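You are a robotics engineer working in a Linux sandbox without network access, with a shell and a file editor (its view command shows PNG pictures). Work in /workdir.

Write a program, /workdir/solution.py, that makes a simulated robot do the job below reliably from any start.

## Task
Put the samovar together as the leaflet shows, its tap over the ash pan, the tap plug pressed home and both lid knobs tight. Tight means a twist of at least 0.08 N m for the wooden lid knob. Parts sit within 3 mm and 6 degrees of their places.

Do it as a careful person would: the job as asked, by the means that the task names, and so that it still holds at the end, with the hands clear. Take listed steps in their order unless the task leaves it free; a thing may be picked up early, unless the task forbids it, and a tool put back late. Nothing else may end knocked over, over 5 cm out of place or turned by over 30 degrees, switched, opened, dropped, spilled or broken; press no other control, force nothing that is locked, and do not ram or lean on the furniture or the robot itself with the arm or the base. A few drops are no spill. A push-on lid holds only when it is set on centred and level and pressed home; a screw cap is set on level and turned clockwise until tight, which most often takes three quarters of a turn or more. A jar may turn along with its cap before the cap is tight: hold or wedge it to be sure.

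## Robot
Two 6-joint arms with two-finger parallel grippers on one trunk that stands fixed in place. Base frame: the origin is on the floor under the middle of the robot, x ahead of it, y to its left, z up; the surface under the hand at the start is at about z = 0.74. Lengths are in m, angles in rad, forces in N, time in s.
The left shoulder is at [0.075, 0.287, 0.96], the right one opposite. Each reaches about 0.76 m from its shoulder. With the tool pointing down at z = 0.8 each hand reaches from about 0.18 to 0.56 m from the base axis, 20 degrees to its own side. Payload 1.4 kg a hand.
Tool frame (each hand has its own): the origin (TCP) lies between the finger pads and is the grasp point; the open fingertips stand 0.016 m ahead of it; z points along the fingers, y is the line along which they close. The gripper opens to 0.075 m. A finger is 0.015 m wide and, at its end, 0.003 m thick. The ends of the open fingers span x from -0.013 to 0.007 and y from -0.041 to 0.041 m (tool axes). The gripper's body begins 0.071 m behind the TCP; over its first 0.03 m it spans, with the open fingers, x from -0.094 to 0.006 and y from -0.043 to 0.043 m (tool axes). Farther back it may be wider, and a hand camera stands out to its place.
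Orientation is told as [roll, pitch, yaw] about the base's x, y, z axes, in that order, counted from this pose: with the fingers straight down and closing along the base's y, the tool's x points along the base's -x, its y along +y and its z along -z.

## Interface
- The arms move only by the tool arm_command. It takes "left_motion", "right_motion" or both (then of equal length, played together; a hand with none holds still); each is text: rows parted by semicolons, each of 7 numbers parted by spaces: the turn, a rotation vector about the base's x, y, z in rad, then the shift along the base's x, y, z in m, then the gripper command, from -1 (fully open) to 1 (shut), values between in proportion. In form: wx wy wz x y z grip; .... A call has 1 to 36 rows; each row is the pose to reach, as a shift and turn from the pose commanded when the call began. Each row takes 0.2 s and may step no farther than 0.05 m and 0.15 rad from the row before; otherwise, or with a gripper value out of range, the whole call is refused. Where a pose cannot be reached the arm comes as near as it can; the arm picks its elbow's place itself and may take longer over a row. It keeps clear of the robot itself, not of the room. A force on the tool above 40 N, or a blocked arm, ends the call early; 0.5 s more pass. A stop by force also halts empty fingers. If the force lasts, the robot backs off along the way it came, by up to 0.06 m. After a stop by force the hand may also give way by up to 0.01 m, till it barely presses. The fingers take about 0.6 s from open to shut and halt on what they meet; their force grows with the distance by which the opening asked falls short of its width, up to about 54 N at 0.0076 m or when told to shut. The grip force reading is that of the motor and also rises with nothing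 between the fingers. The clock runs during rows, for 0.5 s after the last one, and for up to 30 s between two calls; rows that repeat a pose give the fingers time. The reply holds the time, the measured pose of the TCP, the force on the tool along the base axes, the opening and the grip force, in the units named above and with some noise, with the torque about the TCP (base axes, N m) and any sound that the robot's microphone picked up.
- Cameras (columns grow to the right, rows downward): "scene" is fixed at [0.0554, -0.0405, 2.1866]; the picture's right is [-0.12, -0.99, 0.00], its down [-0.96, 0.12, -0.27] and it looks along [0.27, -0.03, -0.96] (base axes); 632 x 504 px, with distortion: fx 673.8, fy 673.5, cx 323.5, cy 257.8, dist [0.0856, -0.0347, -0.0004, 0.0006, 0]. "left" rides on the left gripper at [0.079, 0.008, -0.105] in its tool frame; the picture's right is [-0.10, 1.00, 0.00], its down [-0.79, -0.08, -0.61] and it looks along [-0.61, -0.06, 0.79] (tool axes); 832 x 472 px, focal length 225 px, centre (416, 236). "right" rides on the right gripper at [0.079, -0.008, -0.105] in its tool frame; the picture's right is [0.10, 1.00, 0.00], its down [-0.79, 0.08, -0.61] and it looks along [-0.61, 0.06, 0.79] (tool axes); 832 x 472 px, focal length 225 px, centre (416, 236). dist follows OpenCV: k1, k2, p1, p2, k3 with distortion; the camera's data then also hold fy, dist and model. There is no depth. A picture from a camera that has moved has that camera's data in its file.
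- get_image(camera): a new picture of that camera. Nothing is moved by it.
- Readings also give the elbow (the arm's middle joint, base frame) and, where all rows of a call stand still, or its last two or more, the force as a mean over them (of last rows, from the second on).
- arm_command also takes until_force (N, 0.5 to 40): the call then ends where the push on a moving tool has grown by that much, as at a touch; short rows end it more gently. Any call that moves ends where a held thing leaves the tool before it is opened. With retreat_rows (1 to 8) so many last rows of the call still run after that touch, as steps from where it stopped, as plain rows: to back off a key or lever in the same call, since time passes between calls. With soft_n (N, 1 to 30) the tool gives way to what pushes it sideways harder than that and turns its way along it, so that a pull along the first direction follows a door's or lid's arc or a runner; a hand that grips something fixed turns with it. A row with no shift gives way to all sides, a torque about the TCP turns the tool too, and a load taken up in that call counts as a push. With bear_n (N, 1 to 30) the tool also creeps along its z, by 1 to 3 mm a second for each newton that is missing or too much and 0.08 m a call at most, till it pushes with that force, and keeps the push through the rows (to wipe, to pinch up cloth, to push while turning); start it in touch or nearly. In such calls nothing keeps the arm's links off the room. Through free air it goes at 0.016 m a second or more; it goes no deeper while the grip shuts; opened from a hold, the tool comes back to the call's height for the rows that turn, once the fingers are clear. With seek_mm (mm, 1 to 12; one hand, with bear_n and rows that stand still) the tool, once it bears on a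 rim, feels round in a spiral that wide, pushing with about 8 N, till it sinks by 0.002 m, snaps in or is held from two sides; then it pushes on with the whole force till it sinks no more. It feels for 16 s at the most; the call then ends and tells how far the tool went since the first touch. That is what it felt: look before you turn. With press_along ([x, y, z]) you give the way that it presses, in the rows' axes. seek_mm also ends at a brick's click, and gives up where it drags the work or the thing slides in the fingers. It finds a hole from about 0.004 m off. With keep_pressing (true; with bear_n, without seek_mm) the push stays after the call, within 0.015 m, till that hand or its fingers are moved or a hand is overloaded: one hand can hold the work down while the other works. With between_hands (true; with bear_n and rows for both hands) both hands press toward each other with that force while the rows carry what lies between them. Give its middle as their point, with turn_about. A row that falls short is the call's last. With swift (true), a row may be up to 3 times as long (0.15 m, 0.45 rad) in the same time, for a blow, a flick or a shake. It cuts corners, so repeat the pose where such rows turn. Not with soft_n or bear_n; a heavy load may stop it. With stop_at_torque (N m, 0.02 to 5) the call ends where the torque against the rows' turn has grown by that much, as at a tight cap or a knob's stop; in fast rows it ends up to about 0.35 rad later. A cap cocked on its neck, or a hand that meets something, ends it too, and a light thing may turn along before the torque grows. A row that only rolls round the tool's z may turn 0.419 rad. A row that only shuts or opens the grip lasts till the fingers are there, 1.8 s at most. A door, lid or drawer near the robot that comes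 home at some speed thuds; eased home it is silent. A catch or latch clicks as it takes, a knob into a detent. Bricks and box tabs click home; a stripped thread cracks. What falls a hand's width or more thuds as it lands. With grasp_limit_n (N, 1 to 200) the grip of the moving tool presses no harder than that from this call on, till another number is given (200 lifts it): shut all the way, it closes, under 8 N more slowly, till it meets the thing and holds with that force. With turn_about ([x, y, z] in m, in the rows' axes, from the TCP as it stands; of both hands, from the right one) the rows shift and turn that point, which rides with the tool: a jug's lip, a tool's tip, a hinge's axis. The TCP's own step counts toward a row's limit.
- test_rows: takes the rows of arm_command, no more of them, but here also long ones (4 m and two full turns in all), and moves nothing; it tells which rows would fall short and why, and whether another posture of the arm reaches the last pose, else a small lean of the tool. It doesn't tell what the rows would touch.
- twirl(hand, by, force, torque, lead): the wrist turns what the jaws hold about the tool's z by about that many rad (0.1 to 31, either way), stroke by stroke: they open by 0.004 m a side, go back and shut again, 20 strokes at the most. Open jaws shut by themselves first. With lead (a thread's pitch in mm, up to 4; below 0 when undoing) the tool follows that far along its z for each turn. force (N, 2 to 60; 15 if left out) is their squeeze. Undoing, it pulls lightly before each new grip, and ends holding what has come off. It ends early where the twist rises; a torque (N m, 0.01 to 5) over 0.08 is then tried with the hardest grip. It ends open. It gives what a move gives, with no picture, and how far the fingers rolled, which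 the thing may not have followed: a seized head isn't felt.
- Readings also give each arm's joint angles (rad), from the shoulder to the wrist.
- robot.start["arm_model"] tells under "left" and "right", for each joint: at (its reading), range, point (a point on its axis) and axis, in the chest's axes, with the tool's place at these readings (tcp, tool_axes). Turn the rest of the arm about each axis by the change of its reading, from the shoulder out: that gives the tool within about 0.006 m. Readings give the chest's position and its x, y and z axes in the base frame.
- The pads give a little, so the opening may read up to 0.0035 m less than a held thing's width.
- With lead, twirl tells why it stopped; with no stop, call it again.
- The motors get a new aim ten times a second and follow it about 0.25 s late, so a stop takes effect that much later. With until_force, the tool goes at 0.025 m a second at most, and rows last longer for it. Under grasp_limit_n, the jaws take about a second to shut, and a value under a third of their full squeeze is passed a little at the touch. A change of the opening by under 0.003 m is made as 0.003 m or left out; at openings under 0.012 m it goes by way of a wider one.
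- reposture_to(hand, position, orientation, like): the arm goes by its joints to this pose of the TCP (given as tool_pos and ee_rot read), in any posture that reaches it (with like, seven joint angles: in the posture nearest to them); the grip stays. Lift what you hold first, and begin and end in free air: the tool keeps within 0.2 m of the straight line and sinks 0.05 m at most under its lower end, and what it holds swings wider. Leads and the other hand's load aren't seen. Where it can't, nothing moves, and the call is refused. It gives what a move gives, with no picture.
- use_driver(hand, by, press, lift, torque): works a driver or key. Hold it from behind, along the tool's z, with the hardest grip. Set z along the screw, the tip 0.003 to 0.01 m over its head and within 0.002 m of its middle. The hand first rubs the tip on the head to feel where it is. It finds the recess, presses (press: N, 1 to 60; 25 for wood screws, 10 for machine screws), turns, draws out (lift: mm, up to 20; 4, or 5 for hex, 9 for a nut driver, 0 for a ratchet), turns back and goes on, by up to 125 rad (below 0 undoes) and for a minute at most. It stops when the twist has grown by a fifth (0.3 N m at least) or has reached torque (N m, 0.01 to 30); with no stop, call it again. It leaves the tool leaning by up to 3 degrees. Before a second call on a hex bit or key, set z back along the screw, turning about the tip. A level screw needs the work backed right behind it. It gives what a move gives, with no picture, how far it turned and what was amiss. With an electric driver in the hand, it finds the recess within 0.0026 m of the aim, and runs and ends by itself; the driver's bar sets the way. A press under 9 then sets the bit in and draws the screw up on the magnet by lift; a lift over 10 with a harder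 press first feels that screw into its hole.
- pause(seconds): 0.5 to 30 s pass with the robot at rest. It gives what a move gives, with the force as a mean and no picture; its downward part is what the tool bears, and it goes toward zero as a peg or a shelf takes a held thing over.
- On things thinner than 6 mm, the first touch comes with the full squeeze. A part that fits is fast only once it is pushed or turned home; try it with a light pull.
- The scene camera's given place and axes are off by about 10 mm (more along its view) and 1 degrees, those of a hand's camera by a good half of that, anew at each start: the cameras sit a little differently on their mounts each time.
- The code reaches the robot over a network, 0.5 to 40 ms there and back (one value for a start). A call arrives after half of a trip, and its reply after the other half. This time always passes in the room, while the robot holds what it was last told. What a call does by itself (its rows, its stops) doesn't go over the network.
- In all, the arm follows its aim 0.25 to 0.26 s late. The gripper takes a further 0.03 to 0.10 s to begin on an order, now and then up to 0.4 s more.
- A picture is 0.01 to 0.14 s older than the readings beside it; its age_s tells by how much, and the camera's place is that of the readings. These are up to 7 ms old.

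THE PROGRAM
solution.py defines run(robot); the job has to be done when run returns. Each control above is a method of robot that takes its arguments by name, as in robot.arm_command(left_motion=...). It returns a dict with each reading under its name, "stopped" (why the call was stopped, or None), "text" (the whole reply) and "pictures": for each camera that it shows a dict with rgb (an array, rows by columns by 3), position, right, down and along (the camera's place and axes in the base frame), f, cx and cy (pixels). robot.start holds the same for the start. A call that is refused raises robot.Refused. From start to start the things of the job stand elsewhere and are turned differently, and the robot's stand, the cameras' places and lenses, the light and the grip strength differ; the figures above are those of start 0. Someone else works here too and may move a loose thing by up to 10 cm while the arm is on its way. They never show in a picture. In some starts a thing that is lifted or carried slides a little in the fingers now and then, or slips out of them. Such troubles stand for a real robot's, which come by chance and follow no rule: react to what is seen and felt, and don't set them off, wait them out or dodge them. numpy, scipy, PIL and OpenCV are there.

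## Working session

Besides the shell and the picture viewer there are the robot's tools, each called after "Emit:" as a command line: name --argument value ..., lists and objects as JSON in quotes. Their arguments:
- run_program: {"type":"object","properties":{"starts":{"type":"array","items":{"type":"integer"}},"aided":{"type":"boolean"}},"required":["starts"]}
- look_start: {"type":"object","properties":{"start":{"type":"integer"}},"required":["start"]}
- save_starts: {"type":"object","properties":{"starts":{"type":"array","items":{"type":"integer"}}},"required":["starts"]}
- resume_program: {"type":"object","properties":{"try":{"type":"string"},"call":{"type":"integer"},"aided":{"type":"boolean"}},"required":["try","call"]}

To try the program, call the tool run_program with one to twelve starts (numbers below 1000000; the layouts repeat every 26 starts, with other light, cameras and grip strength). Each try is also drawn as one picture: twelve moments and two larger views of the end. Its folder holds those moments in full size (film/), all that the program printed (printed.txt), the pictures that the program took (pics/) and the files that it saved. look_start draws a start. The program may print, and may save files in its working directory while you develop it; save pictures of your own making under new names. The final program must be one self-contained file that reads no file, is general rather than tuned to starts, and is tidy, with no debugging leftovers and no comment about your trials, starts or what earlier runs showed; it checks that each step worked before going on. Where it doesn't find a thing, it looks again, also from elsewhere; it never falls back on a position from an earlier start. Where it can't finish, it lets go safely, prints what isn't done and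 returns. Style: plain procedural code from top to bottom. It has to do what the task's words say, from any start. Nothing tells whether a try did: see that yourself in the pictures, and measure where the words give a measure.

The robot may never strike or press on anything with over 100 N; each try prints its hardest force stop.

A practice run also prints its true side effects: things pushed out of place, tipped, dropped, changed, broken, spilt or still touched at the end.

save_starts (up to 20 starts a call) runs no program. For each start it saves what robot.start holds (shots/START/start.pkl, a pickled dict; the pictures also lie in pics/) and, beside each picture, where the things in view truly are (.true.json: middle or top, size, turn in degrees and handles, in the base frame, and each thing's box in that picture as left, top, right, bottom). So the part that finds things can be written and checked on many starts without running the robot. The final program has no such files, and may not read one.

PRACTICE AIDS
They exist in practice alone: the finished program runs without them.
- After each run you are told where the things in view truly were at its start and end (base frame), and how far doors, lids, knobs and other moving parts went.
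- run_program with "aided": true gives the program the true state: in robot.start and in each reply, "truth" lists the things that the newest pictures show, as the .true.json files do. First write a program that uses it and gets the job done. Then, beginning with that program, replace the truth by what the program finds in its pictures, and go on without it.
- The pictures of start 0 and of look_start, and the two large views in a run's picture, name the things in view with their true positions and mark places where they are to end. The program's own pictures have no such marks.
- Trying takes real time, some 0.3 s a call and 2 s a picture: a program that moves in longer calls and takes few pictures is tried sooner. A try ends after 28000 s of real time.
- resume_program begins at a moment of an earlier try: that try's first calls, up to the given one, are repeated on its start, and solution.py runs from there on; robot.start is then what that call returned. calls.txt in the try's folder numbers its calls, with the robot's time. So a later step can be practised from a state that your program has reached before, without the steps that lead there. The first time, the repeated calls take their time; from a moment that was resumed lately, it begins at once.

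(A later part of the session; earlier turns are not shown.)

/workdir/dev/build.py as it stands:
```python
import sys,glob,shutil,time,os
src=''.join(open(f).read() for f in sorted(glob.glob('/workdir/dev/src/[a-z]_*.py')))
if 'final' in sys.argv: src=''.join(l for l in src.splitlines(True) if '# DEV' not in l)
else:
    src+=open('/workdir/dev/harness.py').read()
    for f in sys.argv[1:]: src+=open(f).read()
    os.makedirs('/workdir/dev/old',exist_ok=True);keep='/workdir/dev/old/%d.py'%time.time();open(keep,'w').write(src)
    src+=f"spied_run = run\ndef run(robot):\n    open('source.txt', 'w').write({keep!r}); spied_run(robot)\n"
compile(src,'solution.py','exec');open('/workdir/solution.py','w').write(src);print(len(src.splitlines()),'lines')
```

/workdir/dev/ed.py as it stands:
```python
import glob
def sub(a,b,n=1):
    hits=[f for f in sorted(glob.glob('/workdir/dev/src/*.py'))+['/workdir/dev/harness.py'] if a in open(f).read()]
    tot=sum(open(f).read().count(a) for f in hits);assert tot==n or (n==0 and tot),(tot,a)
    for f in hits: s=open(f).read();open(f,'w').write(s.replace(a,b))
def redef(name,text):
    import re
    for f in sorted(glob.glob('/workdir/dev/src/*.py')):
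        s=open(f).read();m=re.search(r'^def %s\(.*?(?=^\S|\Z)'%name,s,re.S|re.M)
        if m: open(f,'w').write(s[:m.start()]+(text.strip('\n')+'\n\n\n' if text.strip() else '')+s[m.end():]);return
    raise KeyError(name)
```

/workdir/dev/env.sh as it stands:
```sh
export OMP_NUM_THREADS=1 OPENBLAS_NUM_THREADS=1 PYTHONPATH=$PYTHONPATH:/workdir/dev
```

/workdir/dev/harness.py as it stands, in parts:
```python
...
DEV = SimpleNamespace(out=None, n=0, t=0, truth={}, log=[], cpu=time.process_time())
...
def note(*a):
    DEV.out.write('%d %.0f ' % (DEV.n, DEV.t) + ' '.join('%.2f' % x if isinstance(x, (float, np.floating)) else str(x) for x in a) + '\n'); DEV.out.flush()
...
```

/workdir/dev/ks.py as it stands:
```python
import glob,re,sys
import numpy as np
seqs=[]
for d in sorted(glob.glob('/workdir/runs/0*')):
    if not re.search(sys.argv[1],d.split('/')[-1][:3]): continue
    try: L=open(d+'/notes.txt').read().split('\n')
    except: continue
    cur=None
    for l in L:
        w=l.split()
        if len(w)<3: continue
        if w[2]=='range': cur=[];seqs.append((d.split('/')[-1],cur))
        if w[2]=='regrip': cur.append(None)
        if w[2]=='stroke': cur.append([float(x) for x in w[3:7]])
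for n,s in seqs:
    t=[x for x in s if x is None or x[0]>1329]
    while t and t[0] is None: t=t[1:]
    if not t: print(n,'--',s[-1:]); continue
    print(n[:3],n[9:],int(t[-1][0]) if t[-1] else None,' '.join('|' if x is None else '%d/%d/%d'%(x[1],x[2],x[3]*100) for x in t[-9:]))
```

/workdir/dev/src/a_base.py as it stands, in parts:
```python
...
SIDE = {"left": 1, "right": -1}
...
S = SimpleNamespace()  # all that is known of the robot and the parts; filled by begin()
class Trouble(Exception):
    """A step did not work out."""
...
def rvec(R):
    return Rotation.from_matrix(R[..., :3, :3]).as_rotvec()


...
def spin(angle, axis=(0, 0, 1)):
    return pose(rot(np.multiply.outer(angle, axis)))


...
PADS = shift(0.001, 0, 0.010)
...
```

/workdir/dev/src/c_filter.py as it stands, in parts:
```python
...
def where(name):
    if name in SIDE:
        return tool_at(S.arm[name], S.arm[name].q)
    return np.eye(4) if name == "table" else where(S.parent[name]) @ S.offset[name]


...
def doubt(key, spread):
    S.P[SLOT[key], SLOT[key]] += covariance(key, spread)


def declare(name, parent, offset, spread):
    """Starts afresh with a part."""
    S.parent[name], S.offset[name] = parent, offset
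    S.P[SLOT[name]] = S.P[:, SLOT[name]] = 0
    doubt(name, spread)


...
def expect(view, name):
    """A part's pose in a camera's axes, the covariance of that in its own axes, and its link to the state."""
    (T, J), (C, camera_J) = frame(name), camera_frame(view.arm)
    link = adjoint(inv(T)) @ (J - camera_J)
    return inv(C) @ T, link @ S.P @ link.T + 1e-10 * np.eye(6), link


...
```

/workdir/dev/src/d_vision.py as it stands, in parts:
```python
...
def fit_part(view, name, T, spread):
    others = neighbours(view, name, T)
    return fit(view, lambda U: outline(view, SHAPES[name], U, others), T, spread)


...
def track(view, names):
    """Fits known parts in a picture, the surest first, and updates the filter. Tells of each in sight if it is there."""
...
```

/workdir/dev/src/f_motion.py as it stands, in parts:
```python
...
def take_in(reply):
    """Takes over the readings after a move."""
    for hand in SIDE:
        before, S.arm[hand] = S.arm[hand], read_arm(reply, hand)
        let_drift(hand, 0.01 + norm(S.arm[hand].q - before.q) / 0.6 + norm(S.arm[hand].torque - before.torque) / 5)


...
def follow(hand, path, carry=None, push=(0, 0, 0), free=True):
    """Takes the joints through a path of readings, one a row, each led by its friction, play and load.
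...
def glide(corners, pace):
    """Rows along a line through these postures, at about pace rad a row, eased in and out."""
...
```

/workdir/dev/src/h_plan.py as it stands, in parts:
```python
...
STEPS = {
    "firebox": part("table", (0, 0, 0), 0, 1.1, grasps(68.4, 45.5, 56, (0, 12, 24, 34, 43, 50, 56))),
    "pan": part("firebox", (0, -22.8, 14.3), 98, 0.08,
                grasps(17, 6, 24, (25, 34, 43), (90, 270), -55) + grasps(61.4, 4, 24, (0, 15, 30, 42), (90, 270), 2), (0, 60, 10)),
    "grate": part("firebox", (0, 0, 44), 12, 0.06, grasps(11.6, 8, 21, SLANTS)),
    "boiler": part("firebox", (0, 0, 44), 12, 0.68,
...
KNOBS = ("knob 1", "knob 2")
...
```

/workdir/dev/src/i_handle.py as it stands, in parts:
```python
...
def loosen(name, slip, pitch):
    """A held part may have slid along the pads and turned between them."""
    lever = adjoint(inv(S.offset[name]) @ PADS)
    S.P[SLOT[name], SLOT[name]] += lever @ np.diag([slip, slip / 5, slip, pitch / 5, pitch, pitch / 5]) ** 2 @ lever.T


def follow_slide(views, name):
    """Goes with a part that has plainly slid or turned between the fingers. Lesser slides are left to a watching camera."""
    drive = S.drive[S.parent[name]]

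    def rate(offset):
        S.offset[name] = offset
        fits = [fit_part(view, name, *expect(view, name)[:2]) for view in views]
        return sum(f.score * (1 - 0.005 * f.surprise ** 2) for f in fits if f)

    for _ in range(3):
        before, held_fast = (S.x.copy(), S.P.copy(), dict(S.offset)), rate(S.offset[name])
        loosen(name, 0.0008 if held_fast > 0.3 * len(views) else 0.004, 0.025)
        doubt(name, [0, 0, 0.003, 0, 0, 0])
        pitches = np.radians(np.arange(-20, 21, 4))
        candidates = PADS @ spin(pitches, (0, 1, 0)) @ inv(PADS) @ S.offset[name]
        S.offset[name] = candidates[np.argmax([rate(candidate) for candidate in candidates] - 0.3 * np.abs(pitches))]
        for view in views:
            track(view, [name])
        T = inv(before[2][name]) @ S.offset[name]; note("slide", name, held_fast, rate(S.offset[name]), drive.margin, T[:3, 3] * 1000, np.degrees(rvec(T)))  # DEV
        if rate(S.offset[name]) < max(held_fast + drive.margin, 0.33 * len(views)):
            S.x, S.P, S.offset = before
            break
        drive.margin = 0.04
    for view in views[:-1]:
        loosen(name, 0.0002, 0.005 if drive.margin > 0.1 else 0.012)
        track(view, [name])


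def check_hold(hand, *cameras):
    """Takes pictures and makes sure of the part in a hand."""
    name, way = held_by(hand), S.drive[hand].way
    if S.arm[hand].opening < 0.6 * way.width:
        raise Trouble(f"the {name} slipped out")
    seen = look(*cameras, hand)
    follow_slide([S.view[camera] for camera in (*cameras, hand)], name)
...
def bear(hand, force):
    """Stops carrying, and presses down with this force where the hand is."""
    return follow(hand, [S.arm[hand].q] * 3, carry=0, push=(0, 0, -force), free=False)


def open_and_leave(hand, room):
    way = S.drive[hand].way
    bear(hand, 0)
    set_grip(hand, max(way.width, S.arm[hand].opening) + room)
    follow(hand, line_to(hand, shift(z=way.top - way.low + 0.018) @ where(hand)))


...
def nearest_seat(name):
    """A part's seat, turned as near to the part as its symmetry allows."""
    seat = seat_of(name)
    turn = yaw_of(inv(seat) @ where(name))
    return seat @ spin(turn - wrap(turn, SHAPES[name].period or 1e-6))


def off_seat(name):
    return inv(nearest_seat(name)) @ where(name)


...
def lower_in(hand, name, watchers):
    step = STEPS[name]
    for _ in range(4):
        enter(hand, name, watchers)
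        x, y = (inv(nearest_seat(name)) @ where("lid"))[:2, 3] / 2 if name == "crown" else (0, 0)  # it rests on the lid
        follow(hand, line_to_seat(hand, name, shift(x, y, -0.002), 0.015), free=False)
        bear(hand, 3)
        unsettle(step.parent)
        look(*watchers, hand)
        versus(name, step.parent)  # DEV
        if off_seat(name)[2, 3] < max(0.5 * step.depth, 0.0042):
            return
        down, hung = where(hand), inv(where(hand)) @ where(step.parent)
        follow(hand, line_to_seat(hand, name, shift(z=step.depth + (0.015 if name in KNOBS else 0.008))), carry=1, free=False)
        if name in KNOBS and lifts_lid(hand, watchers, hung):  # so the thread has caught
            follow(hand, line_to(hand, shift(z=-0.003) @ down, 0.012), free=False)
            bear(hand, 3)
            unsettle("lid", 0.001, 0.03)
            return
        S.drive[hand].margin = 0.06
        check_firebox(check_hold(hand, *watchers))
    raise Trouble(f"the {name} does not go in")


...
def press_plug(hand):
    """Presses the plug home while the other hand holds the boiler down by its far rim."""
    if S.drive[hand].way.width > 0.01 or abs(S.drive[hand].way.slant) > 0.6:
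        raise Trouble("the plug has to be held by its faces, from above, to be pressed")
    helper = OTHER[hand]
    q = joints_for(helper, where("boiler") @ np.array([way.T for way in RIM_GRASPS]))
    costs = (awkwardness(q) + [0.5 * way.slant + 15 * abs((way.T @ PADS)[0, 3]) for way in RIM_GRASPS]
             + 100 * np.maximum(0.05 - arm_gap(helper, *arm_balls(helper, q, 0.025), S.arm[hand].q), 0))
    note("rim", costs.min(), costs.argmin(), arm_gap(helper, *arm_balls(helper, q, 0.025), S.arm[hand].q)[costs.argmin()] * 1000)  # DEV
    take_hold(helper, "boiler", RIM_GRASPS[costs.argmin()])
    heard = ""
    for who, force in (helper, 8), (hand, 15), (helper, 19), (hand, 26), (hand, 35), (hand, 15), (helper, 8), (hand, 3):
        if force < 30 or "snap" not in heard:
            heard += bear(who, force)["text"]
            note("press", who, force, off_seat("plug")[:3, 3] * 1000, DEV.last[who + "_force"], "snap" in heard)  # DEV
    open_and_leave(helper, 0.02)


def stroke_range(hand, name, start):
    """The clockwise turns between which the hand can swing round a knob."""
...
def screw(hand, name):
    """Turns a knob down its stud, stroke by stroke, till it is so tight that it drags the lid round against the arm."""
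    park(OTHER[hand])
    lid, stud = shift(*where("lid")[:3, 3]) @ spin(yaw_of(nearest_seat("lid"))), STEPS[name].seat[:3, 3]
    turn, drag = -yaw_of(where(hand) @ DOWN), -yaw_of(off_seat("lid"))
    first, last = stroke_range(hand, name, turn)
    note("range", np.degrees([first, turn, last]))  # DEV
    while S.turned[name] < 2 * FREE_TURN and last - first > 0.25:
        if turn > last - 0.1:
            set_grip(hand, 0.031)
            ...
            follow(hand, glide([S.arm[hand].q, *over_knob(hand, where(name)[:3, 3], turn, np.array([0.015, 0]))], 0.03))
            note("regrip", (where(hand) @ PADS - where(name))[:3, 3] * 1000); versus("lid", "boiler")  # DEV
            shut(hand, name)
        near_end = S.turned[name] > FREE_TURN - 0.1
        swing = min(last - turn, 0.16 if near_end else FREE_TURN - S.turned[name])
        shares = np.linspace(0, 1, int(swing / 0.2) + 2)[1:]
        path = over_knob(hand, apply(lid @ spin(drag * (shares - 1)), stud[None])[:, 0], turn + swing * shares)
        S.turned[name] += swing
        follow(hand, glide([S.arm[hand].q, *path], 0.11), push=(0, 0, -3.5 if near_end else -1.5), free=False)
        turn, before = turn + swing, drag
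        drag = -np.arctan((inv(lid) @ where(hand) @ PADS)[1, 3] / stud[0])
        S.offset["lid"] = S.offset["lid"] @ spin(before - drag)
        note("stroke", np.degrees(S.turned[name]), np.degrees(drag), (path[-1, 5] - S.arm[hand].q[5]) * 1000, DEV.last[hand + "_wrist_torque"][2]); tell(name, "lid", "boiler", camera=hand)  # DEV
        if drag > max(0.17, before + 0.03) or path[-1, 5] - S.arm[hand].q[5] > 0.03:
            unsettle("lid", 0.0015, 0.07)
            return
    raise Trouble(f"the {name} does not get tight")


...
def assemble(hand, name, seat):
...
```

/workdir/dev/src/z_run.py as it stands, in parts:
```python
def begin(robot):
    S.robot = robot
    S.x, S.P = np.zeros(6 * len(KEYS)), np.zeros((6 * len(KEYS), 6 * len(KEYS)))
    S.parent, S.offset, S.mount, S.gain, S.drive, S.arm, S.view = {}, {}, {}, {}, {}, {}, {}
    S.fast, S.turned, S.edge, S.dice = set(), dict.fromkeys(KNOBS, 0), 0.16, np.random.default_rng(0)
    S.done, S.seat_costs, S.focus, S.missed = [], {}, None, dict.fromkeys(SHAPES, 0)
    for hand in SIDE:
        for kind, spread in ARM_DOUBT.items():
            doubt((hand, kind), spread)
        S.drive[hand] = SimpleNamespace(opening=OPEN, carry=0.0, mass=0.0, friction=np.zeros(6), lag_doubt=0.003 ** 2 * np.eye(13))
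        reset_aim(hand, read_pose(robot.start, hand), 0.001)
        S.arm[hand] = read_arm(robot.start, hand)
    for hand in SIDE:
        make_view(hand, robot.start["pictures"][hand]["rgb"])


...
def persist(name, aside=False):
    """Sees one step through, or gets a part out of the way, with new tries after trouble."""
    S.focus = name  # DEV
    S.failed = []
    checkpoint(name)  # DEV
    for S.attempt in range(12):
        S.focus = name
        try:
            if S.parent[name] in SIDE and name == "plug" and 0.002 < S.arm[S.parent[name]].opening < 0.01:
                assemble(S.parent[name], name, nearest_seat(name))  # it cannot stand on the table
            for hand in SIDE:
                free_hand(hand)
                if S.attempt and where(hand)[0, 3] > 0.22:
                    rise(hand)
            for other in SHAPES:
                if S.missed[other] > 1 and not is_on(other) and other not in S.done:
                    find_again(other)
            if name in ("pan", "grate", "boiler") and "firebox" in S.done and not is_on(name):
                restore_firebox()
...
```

```bash
cd /workdir/dev; . env.sh; cp -r src src_035; cat > e1.py <<'X'
from ed import *
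redef('follow_slide','''
def follow_slide(views, name):
    """Goes with a part that has plainly slid down between the fingers, or turned there as a heavy one may.

    Lesser slides are left to a watching camera.
    """
    drive = S.drive[S.parent[name]]
    swings = STEPS[name].mass > 0.07 or S.attempt > 2

    def rate(offset):
        S.offset[name] = offset
        fits = [fit_part(view, name, *expect(view, name)[:2]) for view in views]
        return sum(f.score * (1 - 0.005 * f.surprise ** 2) for f in fits if f)

    for _ in range(3):
        before, held_fast = (S.x.copy(), S.P.copy(), dict(S.offset)), rate(S.offset[name])
        loosen(name, 0.0008 if held_fast > 0.3 * len(views) else 0.004, 0.025 if swings else 0.003)
        doubt(name, [0, 0, 0.003, 0, 0, 0])
        if swings:
            pitches = np.radians(np.arange(-20, 21, 4))
            candidates = PADS @ spin(pitches, (0, 1, 0)) @ inv(PADS) @ S.offset[name]
            S.offset[name] = candidates[np.argmax([rate(candidate) for candidate in candidates] - 0.3 * np.abs(pitches))]
        for view in views:
            track(view, [name])
        T = inv(before[2][name]) @ S.offset[name]; note("slide", name, held_fast, rate(S.offset[name]), drive.margin, T[:3, 3] * 1000, np.degrees(rvec(T)))  # DEV
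        risen = ((where(name) @ drive.way.T - where(S.parent[name])) @ PADS)[2, 3]
        if risen > 0.0018 or rate(S.offset[name]) < max(held_fast + drive.margin, 0.33 * len(views)):
            S.x, S.P, S.offset = before
            break
        drive.margin = 0.04
    for view in views[:-1]:
        loosen(name, 0.0002, 0.012 if swings and drive.margin < 0.1 else 0.004)
        track(view, [name])
''')
sub('''        if off_seat(name)[2, 3] < max(0.5 * step.depth, 0.0042):''','''        if off_seat(name)[2, 3] < max(0.5 * step.depth, 0.0042) and norm(off_seat(name)[:2, 3]) < 0.008:''')
sub('''    heard = ""
    for who, force in (helper, 8), (hand, 15), (helper, 19), (hand, 26), (hand, 35), (hand, 15), (helper, 8), (hand, 3):
        if force < 30 or "snap" not in heard:
            heard += bear(who, force)["text"]
            note("press", who, force, off_seat("plug")[:3, 3] * 1000, DEV.last[who + "_force"], "snap" in heard)  # DEV
    open_and_leave(helper, 0.02)
''','''    for who, force in (helper, 8), (hand, 15), (helper, 19), (hand, 26), (hand, 35), (hand, 15), (helper, 8), (hand, 3):
        if force < 30 or not S.snapped:
            bear(who, force)
            note("press", who, force, off_seat("plug")[:3, 3] * 1000, DEV.last[who + "_force"], S.snapped)  # DEV
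    open_and_leave(helper, 0.02)
    if not S.snapped:
        raise Trouble("the plug did not snap home")
''')
sub('''    """Takes over the readings after a move."""
''','''    """Takes over the readings after a move, and listens for the plug's snap."""
    S.snapped |= S.focus == "plug" and "snap" in reply["text"]
''')
sub('''    S.fast, S.turned, S.edge, S.dice = set(), dict.fromkeys(KNOBS, 0), 0.16, np.random.default_rng(0)
''','''    S.fast, S.snapped, S.turned, S.twists = set(), False, dict.fromkeys(KNOBS, 0), {hand: [] for hand in SIDE}
    S.edge, S.dice = 0.16, np.random.default_rng(0)
''')
sub('''        follow(hand, glide([S.arm[hand].q, *path], 0.11), push=(0, 0, -3.5 if near_end else -1.5), free=False)
''','''        reply = follow(hand, glide([S.arm[hand].q, *path], 0.11), push=(0, 0, -3.5 if near_end else -1.5), free=False)
        S.twists[hand].append(reply[hand + "_wrist_torque"][2])
''')
sub('''        if drag > max(0.17, before + 0.03) or path[-1, 5] - S.arm[hand].q[5] > 0.03:''',
'''        beyond_friction = min(S.twists[hand][-2:]) - np.median(S.twists[hand][:12])
        if beyond_friction > 0.125 or drag > max(0.17, before + 0.03) or path[-1, 5] - S.arm[hand].q[5] > 0.03:''')
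sub('''                assemble(S.parent[name], name, nearest_seat(name))  # it cannot stand on the table
''','''                declare(name, S.parent[name], inv(S.drive[S.parent[name]].way.T), [.001, .0004, .002, .01, .02, .01])
                assemble(S.parent[name], name, nearest_seat(name))  # it cannot stand on the table
''')
X
python e1.py; cat >> ks.py <<'X'
print()
for n,s in seqs:
    t=[x for x in s if x]
    tw=[x[3] for x in t]
    if t[0][0]>400: continue
    b=[min(tw[max(i-1,0):i+1])-np.median(tw[:min(i+1,12)]) for i in range(len(tw))]
    m=[np.mean(tw[max(i-1,0):i+1])-np.median(tw[:min(i+1,12)]) for i in range(len(tw))]
    print(n,'base %.2f'%np.median(tw[:12]),'free max %.2f %.2f'%(max([x for x,y in zip(b,t) if y[0]<1400]),max([x for x,y in zip(m,t) if y[0]<1400])),np.round(b[-5:],2),np.round(m[-5:],2))
X
python ks.py '030|032|035' | awk 'f{print} /^$/{f=1}'
```

```text
030_start0 base 0.14 free max 0.00 0.00 [0.01 0.01 0.06 0.1  0.14] [0.02 0.04 0.08 0.12 0.3 ]
030_start0 base 0.12 free max 0.00 0.01 [-0.02 -0.01  0.05  0.06  0.06] [-0.02  0.02  0.08  0.09  0.2 ]
030_start15 base 0.11 free max 0.01 0.02 [0.01 0.03 0.1  0.1  0.12] [0.02 0.06 0.1  0.11 0.24]
030_start15 base 0.12 free max 0.03 0.04 [0.09 0.12 0.28 0.19 0.19] [0.1  0.2  0.29 0.24 0.27]
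030_start16 base 0.11 free max 0.01 0.03 [0.02 0.04 0.07 0.12 0.24] [0.03 0.05 0.1  0.18 0.33]
030_start16 base 0.11 free max 0.00 0.00 [0.   0.   0.03 0.1  0.12] [0.   0.02 0.06 0.11 0.19]
030_start17 base 0.11 free max 0.01 0.02 [-0.03  0.02  0.05  0.11  0.14] [-0.    0.04  0.08  0.12  0.22]
030_start17 base 0.10 free max 0.01 0.01 [-0.01  0.01  0.08  0.14  0.16] [0.   0.05 0.11 0.14 0.26]
030_start20 base 0.12 free max 0.01 0.03 [0.01 0.01 0.07 0.12 0.14] [0.01 0.04 0.1  0.13 0.24]
030_start20 base 0.13 free max 0.02 0.02 [0.   0.   0.03 0.07 0.12] [0.02 0.02 0.05 0.1  0.24]
030_start21 base 0.08 free max 0.02 0.02 [0.02 0.02 0.09 0.13 0.17] [0.03 0.06 0.11 0.15 0.21]
030_start21 base 0.10 free max 0.00 0.00 [-0.02 -0.02  0.06  0.11  0.2 ] [-0.02  0.02  0.08  0.16  0.3 ]
030_start23 base 0.10 free max 0.01 0.01 [-0.01  0.    0.    0.03  0.08] [-0.01  0.    0.02  0.05  0.1 ]
030_start23 base 0.10 free max 0.00 0.01 [0.   0.   0.11 0.13 0.25] [0.01 0.05 0.12 0.19 0.28]
030_start24 base 0.12 free max 0.02 0.02 [0.   0.   0.01 0.09 0.12] [0.01 0.01 0.05 0.1  0.2 ]
030_start24 base 0.12 free max 0.02 0.04 [0.11 0.13 0.23 0.19 0.19] [0.12 0.2  0.25 0.21 0.26]
030_start36 base 0.12 free max 0.01 0.02 [-0.02 -0.01  0.08  0.12  0.12] [-0.01  0.04  0.1   0.12  0.26]
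030_start36 base 0.11 free max 0.01 0.01 [0.06 0.1  0.17 0.24 0.31] [0.08 0.14 0.2  0.28 0.32]
030_start6 base 0.08 free max 0.00 0.01 [-0.02 -0.02  0.05  0.12  0.15] [-0.    0.01  0.08  0.13  0.2 ]
030_start6 base 0.09 free max 0.00 0.02 [-0.03  0.    0.03  0.08  0.1 ] [-0.02  0.02  0.06  0.09  0.22]
030_start7 base 0.11 free max 0.00 0.03 [-0.02 -0.02  0.07  0.16  0.17] [-0.01  0.03  0.12  0.17  0.21]
030_start7 base 0.12 free max 0.01 0.02 [-0.01  0.01  0.09  0.15  0.25] [0.   0.05 0.12 0.2  0.26]
032_start27 base 0.10 free max 0.01 0.01 [0.   0.06 0.07 0.12 0.13] [0.03 0.06 0.1  0.12 0.2 ]
032_start27 base 0.10 free max 0.00 0.01 [-0.02 -0.02  0.04  0.07  0.11] [-0.01  0.01  0.06  0.09  0.18]
032_start28 base 0.10 free max 0.01 0.02 [0.02 0.09 0.1  0.1  0.23] [0.05 0.1  0.1  0.16 0.27]
032_start28 base 0.08 free max 0.00 0.02 [0.06 0.11 0.11 0.31 0.31] [0.09 0.12 0.22 0.32 0.35]
032_start29 base 0.11 free max 0.02 0.04 [0.   0.   0.05 0.05 0.17] [0.01 0.03 0.06 0.11 0.22]
032_start29 base 0.11 free max 0.01 0.01 [0.02 0.06 0.12 0.14 0.3 ] [0.05 0.09 0.13 0.22 0.36]
032_start30 base 0.12 free max 0.03 0.04 [0.05 0.05 0.09 0.12 0.13] [0.05 0.07 0.1  0.12 0.17]
032_start30 base 0.12 free max 0.02 0.03 [-0.04 -0.04  0.05  0.12  0.12] [-0.04  0.01  0.1   0.14  0.2 ]
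032_start31 base 0.11 free max 0.01 0.02 [0.   0.05 0.1  0.12 0.22] [0.03 0.08 0.11 0.16 0.28]
032_start31 base 0.10 free max 0.01 0.02 [0.05 0.05 0.14 0.14 0.33] [0.05 0.1  0.14 0.23 0.34]
032_start34 base 0.11 free max 0.01 0.02 [-0.02  0.02  0.07  0.08  0.08] [0.   0.04 0.1  0.11 0.21]
032_start34 base 0.11 free max 0.01 0.02 [-0.03 -0.03  0.02  0.09  0.12] [-0.02 -0.01  0.05  0.11  0.21]
032_start35 base 0.11 free max 0.00 0.03 [-0.03 -0.03 -0.01  0.02  0.08] [-0.03 -0.02  0.01  0.05  0.1 ]
032_start35 base 0.10 free max 0.00 0.01 [-0.06  0.05  0.14  0.14  0.19] [0.   0.12 0.16 0.17 0.19]
032_start37 base 0.13 free max 0.00 0.01 [-0.02  0.02  0.07  0.11  0.14] [0.   0.04 0.09 0.12 0.24]
032_start37 base 0.11 free max 0.00 0.01 [0.   0.01 0.09 0.14 0.16] [0.   0.05 0.12 0.15 0.23]
032_start38 base 0.14 free max 0.01 0.02 [-0.02  0.01  0.02  0.08  0.15] [0.   0.02 0.05 0.12 0.23]
032_start38 base 0.10 free max 0.02 0.03 [0.02 0.02 0.05 0.13 0.16] [0.02 0.04 0.09 0.14 0.24]
032_start39 base 0.12 free max 0.03 0.03 [-0.04 -0.04  0.09  0.09  0.14] [-0.04  0.04  0.1   0.12  0.2 ]
032_start39 base 0.12 free max 0.01 0.01 [-0.04  0.05  0.07  0.1   0.2 ] [0.01 0.06 0.09 0.15 0.31]
032_start48 base 0.09 free max 0.01 0.01 [0.   0.   0.09 0.15 0.17] [0.02 0.05 0.12 0.16 0.24]
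032_start48 base 0.10 free max 0.02 0.02 [-0.04 -0.04  0.07  0.07  0.14] [0.   0.02 0.07 0.11 0.25]
035_start26 base 0.12 free max 0.02 0.04 [-0.02  0.02  0.05  0.06  0.15] [0.01 0.04 0.05 0.11 0.24]
035_start26 base 0.11 free max 0.00 0.02 [0.   0.1  0.12 0.18 0.26] [0.05 0.12 0.15 0.22 0.3 ]
035_start32 base 0.08 free max 0.03 0.03 [-0.    0.06  0.11  0.15  0.19] [0.03 0.08 0.13 0.16 0.25]
035_start32 base 0.09 free max 0.02 0.02 [0.01 0.01 0.05 0.12 0.17] [0.02 0.03 0.08 0.14 0.26]
035_start33 base 0.11 free max 0.02 0.03 [-0.01 -0.01  0.06  0.12  0.18] [0.02 0.03 0.1  0.15 0.24]
035_start33 base 0.12 free max 0.02 0.02 [0.   0.06 0.07 0.16 0.22] [0.03 0.06 0.12 0.19 0.28]
035_start40 base 0.11 free max 0.01 0.02 [0.04 0.04 0.07 0.12 0.12] [0.04 0.05 0.1  0.12 0.19]
035_start40 base 0.11 free max 0.01 0.03 [-0.01  0.05  0.08  0.14  0.22] [0.02 0.06 0.11 0.18 0.32]
035_start42 base 0.11 free max 0.01 0.02 [-0.01  0.03  0.1   0.12  0.13] [0.01 0.06 0.11 0.12 0.21]
035_start42 base 0.10 free max 0.05 0.05 [-0.01 -0.01  0.05  0.11  0.16] [0.01 0.02 0.08 0.13 0.2 ]
035_start43 base 0.11 free max 0.01 0.02 [-0.03  0.05  0.05  0.1   0.11] [0.01 0.05 0.08 0.1  0.21]
035_start43 base 0.09 free max 0.00 0.01 [0.07 0.07 0.14 0.23 0.38] [0.07 0.11 0.19 0.32 0.39]
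035_start44 base 0.09 free max 0.01 0.03 [0.06 0.09 0.11 0.2  0.28] [0.07 0.1  0.16 0.24 0.31]
035_start44 base 0.08 free max 0.01 0.02 [0.04 0.05 0.15 0.18 0.42] [0.04 0.1  0.16 0.3  0.42]
035_start45 base 0.11 free max 0.00 0.03 [0.16 0.28 0.28 0.24 0.24] [0.23 0.3  0.28 0.26 0.3 ]
035_start45 base 0.09 free max 0.01 0.02 [-0.01  0.02  0.04  0.11  0.15] [0.01 0.03 0.08 0.13 0.24]
035_start46 base 0.11 free max 0.00 0.02 [0.06 0.12 0.12 0.18 0.18] [0.09 0.12 0.2  0.23 0.24]
035_start46 base 0.11 free max 0.01 0.01 [0.2  0.2  0.22 0.14 0.06] [0.24 0.2  0.24 0.2  0.1 ]
035_start47 base 0.08 free max 0.00 0.01 [0.   0.   0.04 0.11 0.11] [0.01 0.02 0.08 0.12 0.15]
035_start47 base 0.10 free max 0.00 0.02 [-0.02 -0.02  0.05  0.08  0.12] [-0.01  0.02  0.06  0.1   0.23]
035_start51 base 0.11 free max 0.02 0.04 [-0.03 -0.03  0.12  0.12  0.12] [0.   0.04 0.12 0.12 0.18]
035_start51 base 0.11 free max 0.00 0.02 [0.12 0.16 0.29 0.22 0.22] [0.14 0.22 0.3  0.26 0.29]
```

```bash
cd /workdir/dev; . env.sh; cat > e1.py <<'X'
from ed import *
sub('{hand: [] for hand in SIDE}','{knob: [] for knob in KNOBS}')
sub('S.twists[hand].append','S.twists[name].append')
sub('''        beyond_friction = min(S.twists[hand][-2:]) - np.median(S.twists[hand][:12])
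        if beyond_friction > 0.125 or drag > max(0.17, before + 0.03) or path[-1, 5] - S.arm[hand].q[5] > 0.03:''',
'''        if np.mean(S.twists[name][-2:]) - np.median(S.twists[name][:12]) > (0.12 if drag > 0.17 else 0.18):''')
sub('"""Turns a knob down its stud, stroke by stroke, till it is so tight that it drags the lid round against the arm."""',
'''"""Turns a knob down its stud, stroke by stroke, till the wrist feels far more twist than while it ran freely.

    The knob drags the lid round a little, which the arm holds back.
    """''')
X
python e1.py; cat mock.py | head -60; grep -n "S.edge\|S.dice" src/*.py | head; cat harness.py
```

```text
"""whole job without vision or physics"""
exec(open('dry.py').read().split('if __name__')[0])
real_follow=follow
def follow(hand,path,carry=None,push=0,free=True):
    q=np.clip(path[-1],LOWEST,HIGHEST)
    if abs(q-path[-1]).max()>.01: OUT.append('limit:%s:%s'%(S.focus,sys._getframe(1).f_code.co_name))
    if sys._getframe(1).f_code.co_name=='screw' and S.turned[S.focus]>25 and not free: q[5]-=.05;S.offset['lid']=S.offset['lid']@spin(-.2);S.offset['boiler']=S.offset['boiler']@spin(-.08)
    S.arm[hand]=SimpleNamespace(**{**vars(S.arm[hand]),'q':q});DEV.n+=1;DEV.t+=.2*len(path)+.5
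    return {'text':'snap'}
def set_grip(hand,o): S.drive[hand].opening=min(o,OPEN);S.arm[hand].opening=min(o,OPEN) or S.drive[hand].way.width-.001
def look(*h): return dict.fromkeys(S.parent,True)
def check_hold(*a): return {}
def meets_body(*a): return False
def best_turn(*a): return 0
def survey(): pass
def compare(): pass
def versus(*a): pass
v0=vantage
def vantage(*a,**k):
    q=v0(*a,**k)
    if q is None: OUT.append('novantage:%s:%s'%(S.focus,sys._getframe(1).f_code.co_name))
    return q
import collections
DEV.last=collections.defaultdict(lambda:[0,0,0])
b0=begin
for s in map(int,sys.argv[1:]):
    OUT=[];DEV.n=DEV.t=DEV.troubles=0;t0=time.time();begin=b0;setup(s);S.view={};hand_over('plug','block');begin=lambda r:None
    try: plain_run(None)
    except Exception: print(traceback.format_exc()[-500:])
    print(s,(S.site[:2,3]*100).round().astype(int),round(np.degrees(yaw_of(S.site)))%360,len(S.done),'%.0f'%DEV.t,*sorted(set(OUT)),flush=True)
src/e_find.py:47:    patch = tone_map(views, tone, height)[0] * (GRID[..., 0] > S.edge - 0.005)
src/g_survey.py:17:    for stop in SURVEY + jitter * S.dice.uniform(-1, 1, (len(SURVEY), 5)) * [0.15, 0.02, 0.01, 0.3, 0.1]:
src/g_survey.py:35:    S.edge = find_edge(views)
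src/h_plan.py:157:    gap = np.min([gap, points[..., 0].min(-1) - S.edge, 0.62 - points[..., 0].max(-1)], 0)  # the leaflet stands behind
src/h_plan.py:177:    costs = 3 * np.repeat(costs, len(alike(name))) + 2 * (spots[:, 0, 3] < max(S.edge + 0.07, 0.3))
src/h_plan.py:282:    sites = [shift(max(S.edge + 0.073, 0.28) + x, y, TABLE) @ spin(np.radians(turn))
src/h_plan.py:285:             if (site @ shift(y=-0.19))[0, 3] > 0.275 and apply(site, SHAPES["firebox"].edges[:, :3])[:, 0].min() > S.edge + 0.011]
src/z_run.py:6:    S.edge, S.dice = 0.16, np.random.default_rng(0)


# ======== development harness
import pickle, os, time, sys, glob, traceback
np.set_printoptions(precision=1, suppress=True, linewidth=200, formatter={'float': lambda x: '%.1f' % x})
cv2.setNumThreads(1)
DEV = SimpleNamespace(out=None, n=0, t=0, truth={}, log=[], cpu=time.process_time())
TRUE_NAMES = {'samovar firebox': 'firebox', 'ash pan': 'pan', 'fire grate': 'grate', 'brass boiler': 'boiler', 'boiler lid': 'lid', 'teapot crown': 'crown', 'enamel teapot': 'teapot', 'tea strainer': 'strainer', 'enamel teapot lid': 'cap', 'tap plug': 'plug', 'wooden lid knob': 'knob', 'key block': 'block'}
def note(*a):
    DEV.out.write('%d %.0f ' % (DEV.n, DEV.t) + ' '.join('%.2f' % x if isinstance(x, (float, np.floating)) else str(x) for x in a) + '\n'); DEV.out.flush()
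def true_pose(t):
    n = TRUE_NAMES[t['name']]
    return shift(*t['centre'][:2], t['foot_top_z'][0]) @ spin(np.radians(t['yaw'])) @ shift(*{'boiler': [0, .026, 0], 'teapot': [.0007, 0, 0]}.get(n, [0, 0, 0]))
def keep_truth(r):
    new = {}
    for t in r.get('truth') or []:
        if t['name'] in TRUE_NAMES: new.setdefault(TRUE_NAMES[t['name']], []).append(t)
    if len(new.get('knob', [])) == 1 and 'knob' in DEV.truth:
        far = max(DEV.truth['knob'], key=lambda t: norm(np.subtract(t['centre'], new['knob'][0]['centre'])))
        if norm(np.subtract(far['centre'], new['knob'][0]['centre'])) > .02: new['knob'].append(far)
    DEV.truth.update(new); DEV.fresh = new
def true_of(name):
    return min(DEV.truth[name.split()[0]], key=lambda t: norm((true_pose(t) - where(name))[:3, 3]))
def compare():
    E = {n: np.r_[(where(n) - true_pose(true_of(n)))[:2, 3] * 1000, np.degrees(wrap(yaw_of(where(n)) - yaw_of(true_pose(true_of(n))), SHAPES[n].period or 1e-9))] for n in S.parent if n.split()[0] in DEV.truth}
    A = np.array([[[1, 0, -where(n)[1, 3]], [0, 1, where(n)[0, 3]]] for n in E]); b = np.array([e[:2] for e in E.values()]); w = np.ones(len(E))
    for _ in range(20):
        x = np.linalg.lstsq((A * w[:, None, None]).reshape(-1, 3), (b * w[:, None]).ravel(), rcond=None)[0]; r = norm(b - A @ x, axis=1); w = 1 / np.sqrt(1 + r * r / 4)
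    s = 'gauge %s median %.1f ' % (x, np.median(r)) + ' '.join('%s(%.0fmm %.0fdeg)' % (n, d, E[n][2]) for n, d in zip(E, r) if d > 4 or abs(E[n][2]) > 5) + ' missing %s' % [n for n in SHAPES if n not in S.parent]
    note('compare', s); print(s)
def versus(name, parent):
    if name.split()[0] in DEV.truth and parent in DEV.truth:
        a, b = inv(true_pose(true_of(parent))) @ true_pose(true_of(name)), inv(where(parent)) @ where(name)
        if not SHAPES[parent].period: a = spin(yaw_of(true_pose(true_of(parent))) - yaw_of(where(parent))) @ a
        note('versus', name, 'true', a[:3, 3] * 1000, 'yaw %.0f tilt %.0f' % (np.degrees(yaw_of(a)), true_of(name)['tilt']), 'mine', b[:3, 3] * 1000, np.degrees(rvec(b)))
def tell(*names, camera=None):
    if camera and getattr(DEV, 'chatty', 0): S.robot.get_image(camera=camera)
    if not camera or getattr(DEV, 'chatty', 0): note('TRUE', *['%s %s yaw %.0f tilt %.0f;' % (n, true_pose(true_of(n))[:3, 3] * 1000 - [0, 0, 740], true_of(n)['yaw'], true_of(n)['tilt']) for n in names if n.split()[0] in DEV.fresh])
def checkpoint(label):
    if not getattr(DEV, 'replay', 0): pickle.dump({k: v for k, v in vars(S).items() if k not in ('robot', 'view', 'views')}, open('state_%d.pkl' % DEV.n, 'wb'))
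    note('CHECKPOINT', label)
def verdict():
    out = []
    for n in S.done[1:]:
        p = STEPS[n].parent; P = true_pose(true_of(p))
        if p == 'crown': P = shift(*P[:3, 3]) @ spin(yaw_of(true_pose(true_of('boiler'))))
        if p == 'lid': P = P @ spin(np.pi * (abs(wrap(yaw_of(P) - yaw_of(where('lid')))) > 1.57))
        a = inv(P @ STEPS[n].seat) @ true_pose(true_of(n)); d = norm(a[:3, 3]) * 1000; y = np.degrees(wrap(yaw_of(a), SHAPES[n].period or 1e-9)); t = true_of(n)['tilt']
        note('VERDICT', n, a[:3, 3] * 1000, y, t)
        if d > 2.3 or abs(y) > 3.5 or t > 2: out.append('%s %s %.0fdeg tilt%.0f' % (n, a[:3, 3] * 1000, y, t))
    print('done', len(S.done), 'off:', *out)
class Spy:
    def __init__(s, robot):
        s.r = robot; s.start = robot.start; s.Refused = robot.Refused; keep_truth(robot.start)
        s.f = open('log.pkl', 'wb'); pickle.dump(dict(robot.start), s.f)
    def __getattr__(s, k):
        def call(**kw):
            DEV.n += 1
            if s.f.tell() > 3e7: s.f.close(); s.f = open('log.pkl.%04d' % DEV.n, 'wb')
            try: r = getattr(s.r, k)(**kw)
            except s.Refused as e:
                note('REFUSED', k, e); pickle.dump((k, kw, str(e)), s.f); raise
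            DEV.t = r.get('time', DEV.t); DEV.last = r
            if k == 'get_image': keep_truth(r)
            elif k == 'test_rows': 'body' in r['text'] and note('REPLY test body')
            elif r['stopped'] or 'reach' in r['text'] or any('sound' in x or 'hear' in x for x in r): note('REPLY', k, r['stopped'], [l for l in r['text'].split('\n') if not l.startswith(('left_', 'right_', 'chest', 'time'))])
            pickle.dump((k, kw, {**r, 'pictures': {c: {**p, 'rgb': cv2.imencode('.png', p['rgb'], [cv2.IMWRITE_PNG_COMPRESSION, 1])[1]} for c, p in r['pictures'].items()}}), s.f); s.f.flush()
            return r
        return call
plain_run = run
def run(robot):
    DEV.out = open('notes.txt', 'w')
    try: plain_run(Spy(robot))
    except Trouble as e: print('TROUBLE', e)
    except Exception: print(traceback.format_exc()[-120:]); note(traceback.format_exc())
    try: verdict()
    except Exception: print(traceback.format_exc()[-200:])
    print('calls', DEV.n, 'time', DEV.t, 'cpu %.0f' % (time.process_time() - DEV.cpu))
```

```bash
cd /workdir/dev; . env.sh; python - <<'X'
s=open('mock.py').read()
s=s.replace("    return {'text':'snap'}","    S.snapped=True\n    return {'text':'snap',hand+'_wrist_torque':[0,0,.1+.5*(S.focus in KNOBS and S.turned[S.focus]>25)]}")
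open('mock.py','w').write(s)
X
timeout 500 python mock.py 3; python build.py
```

```text
3 [30 14] 180 12 851
2289 lines
```

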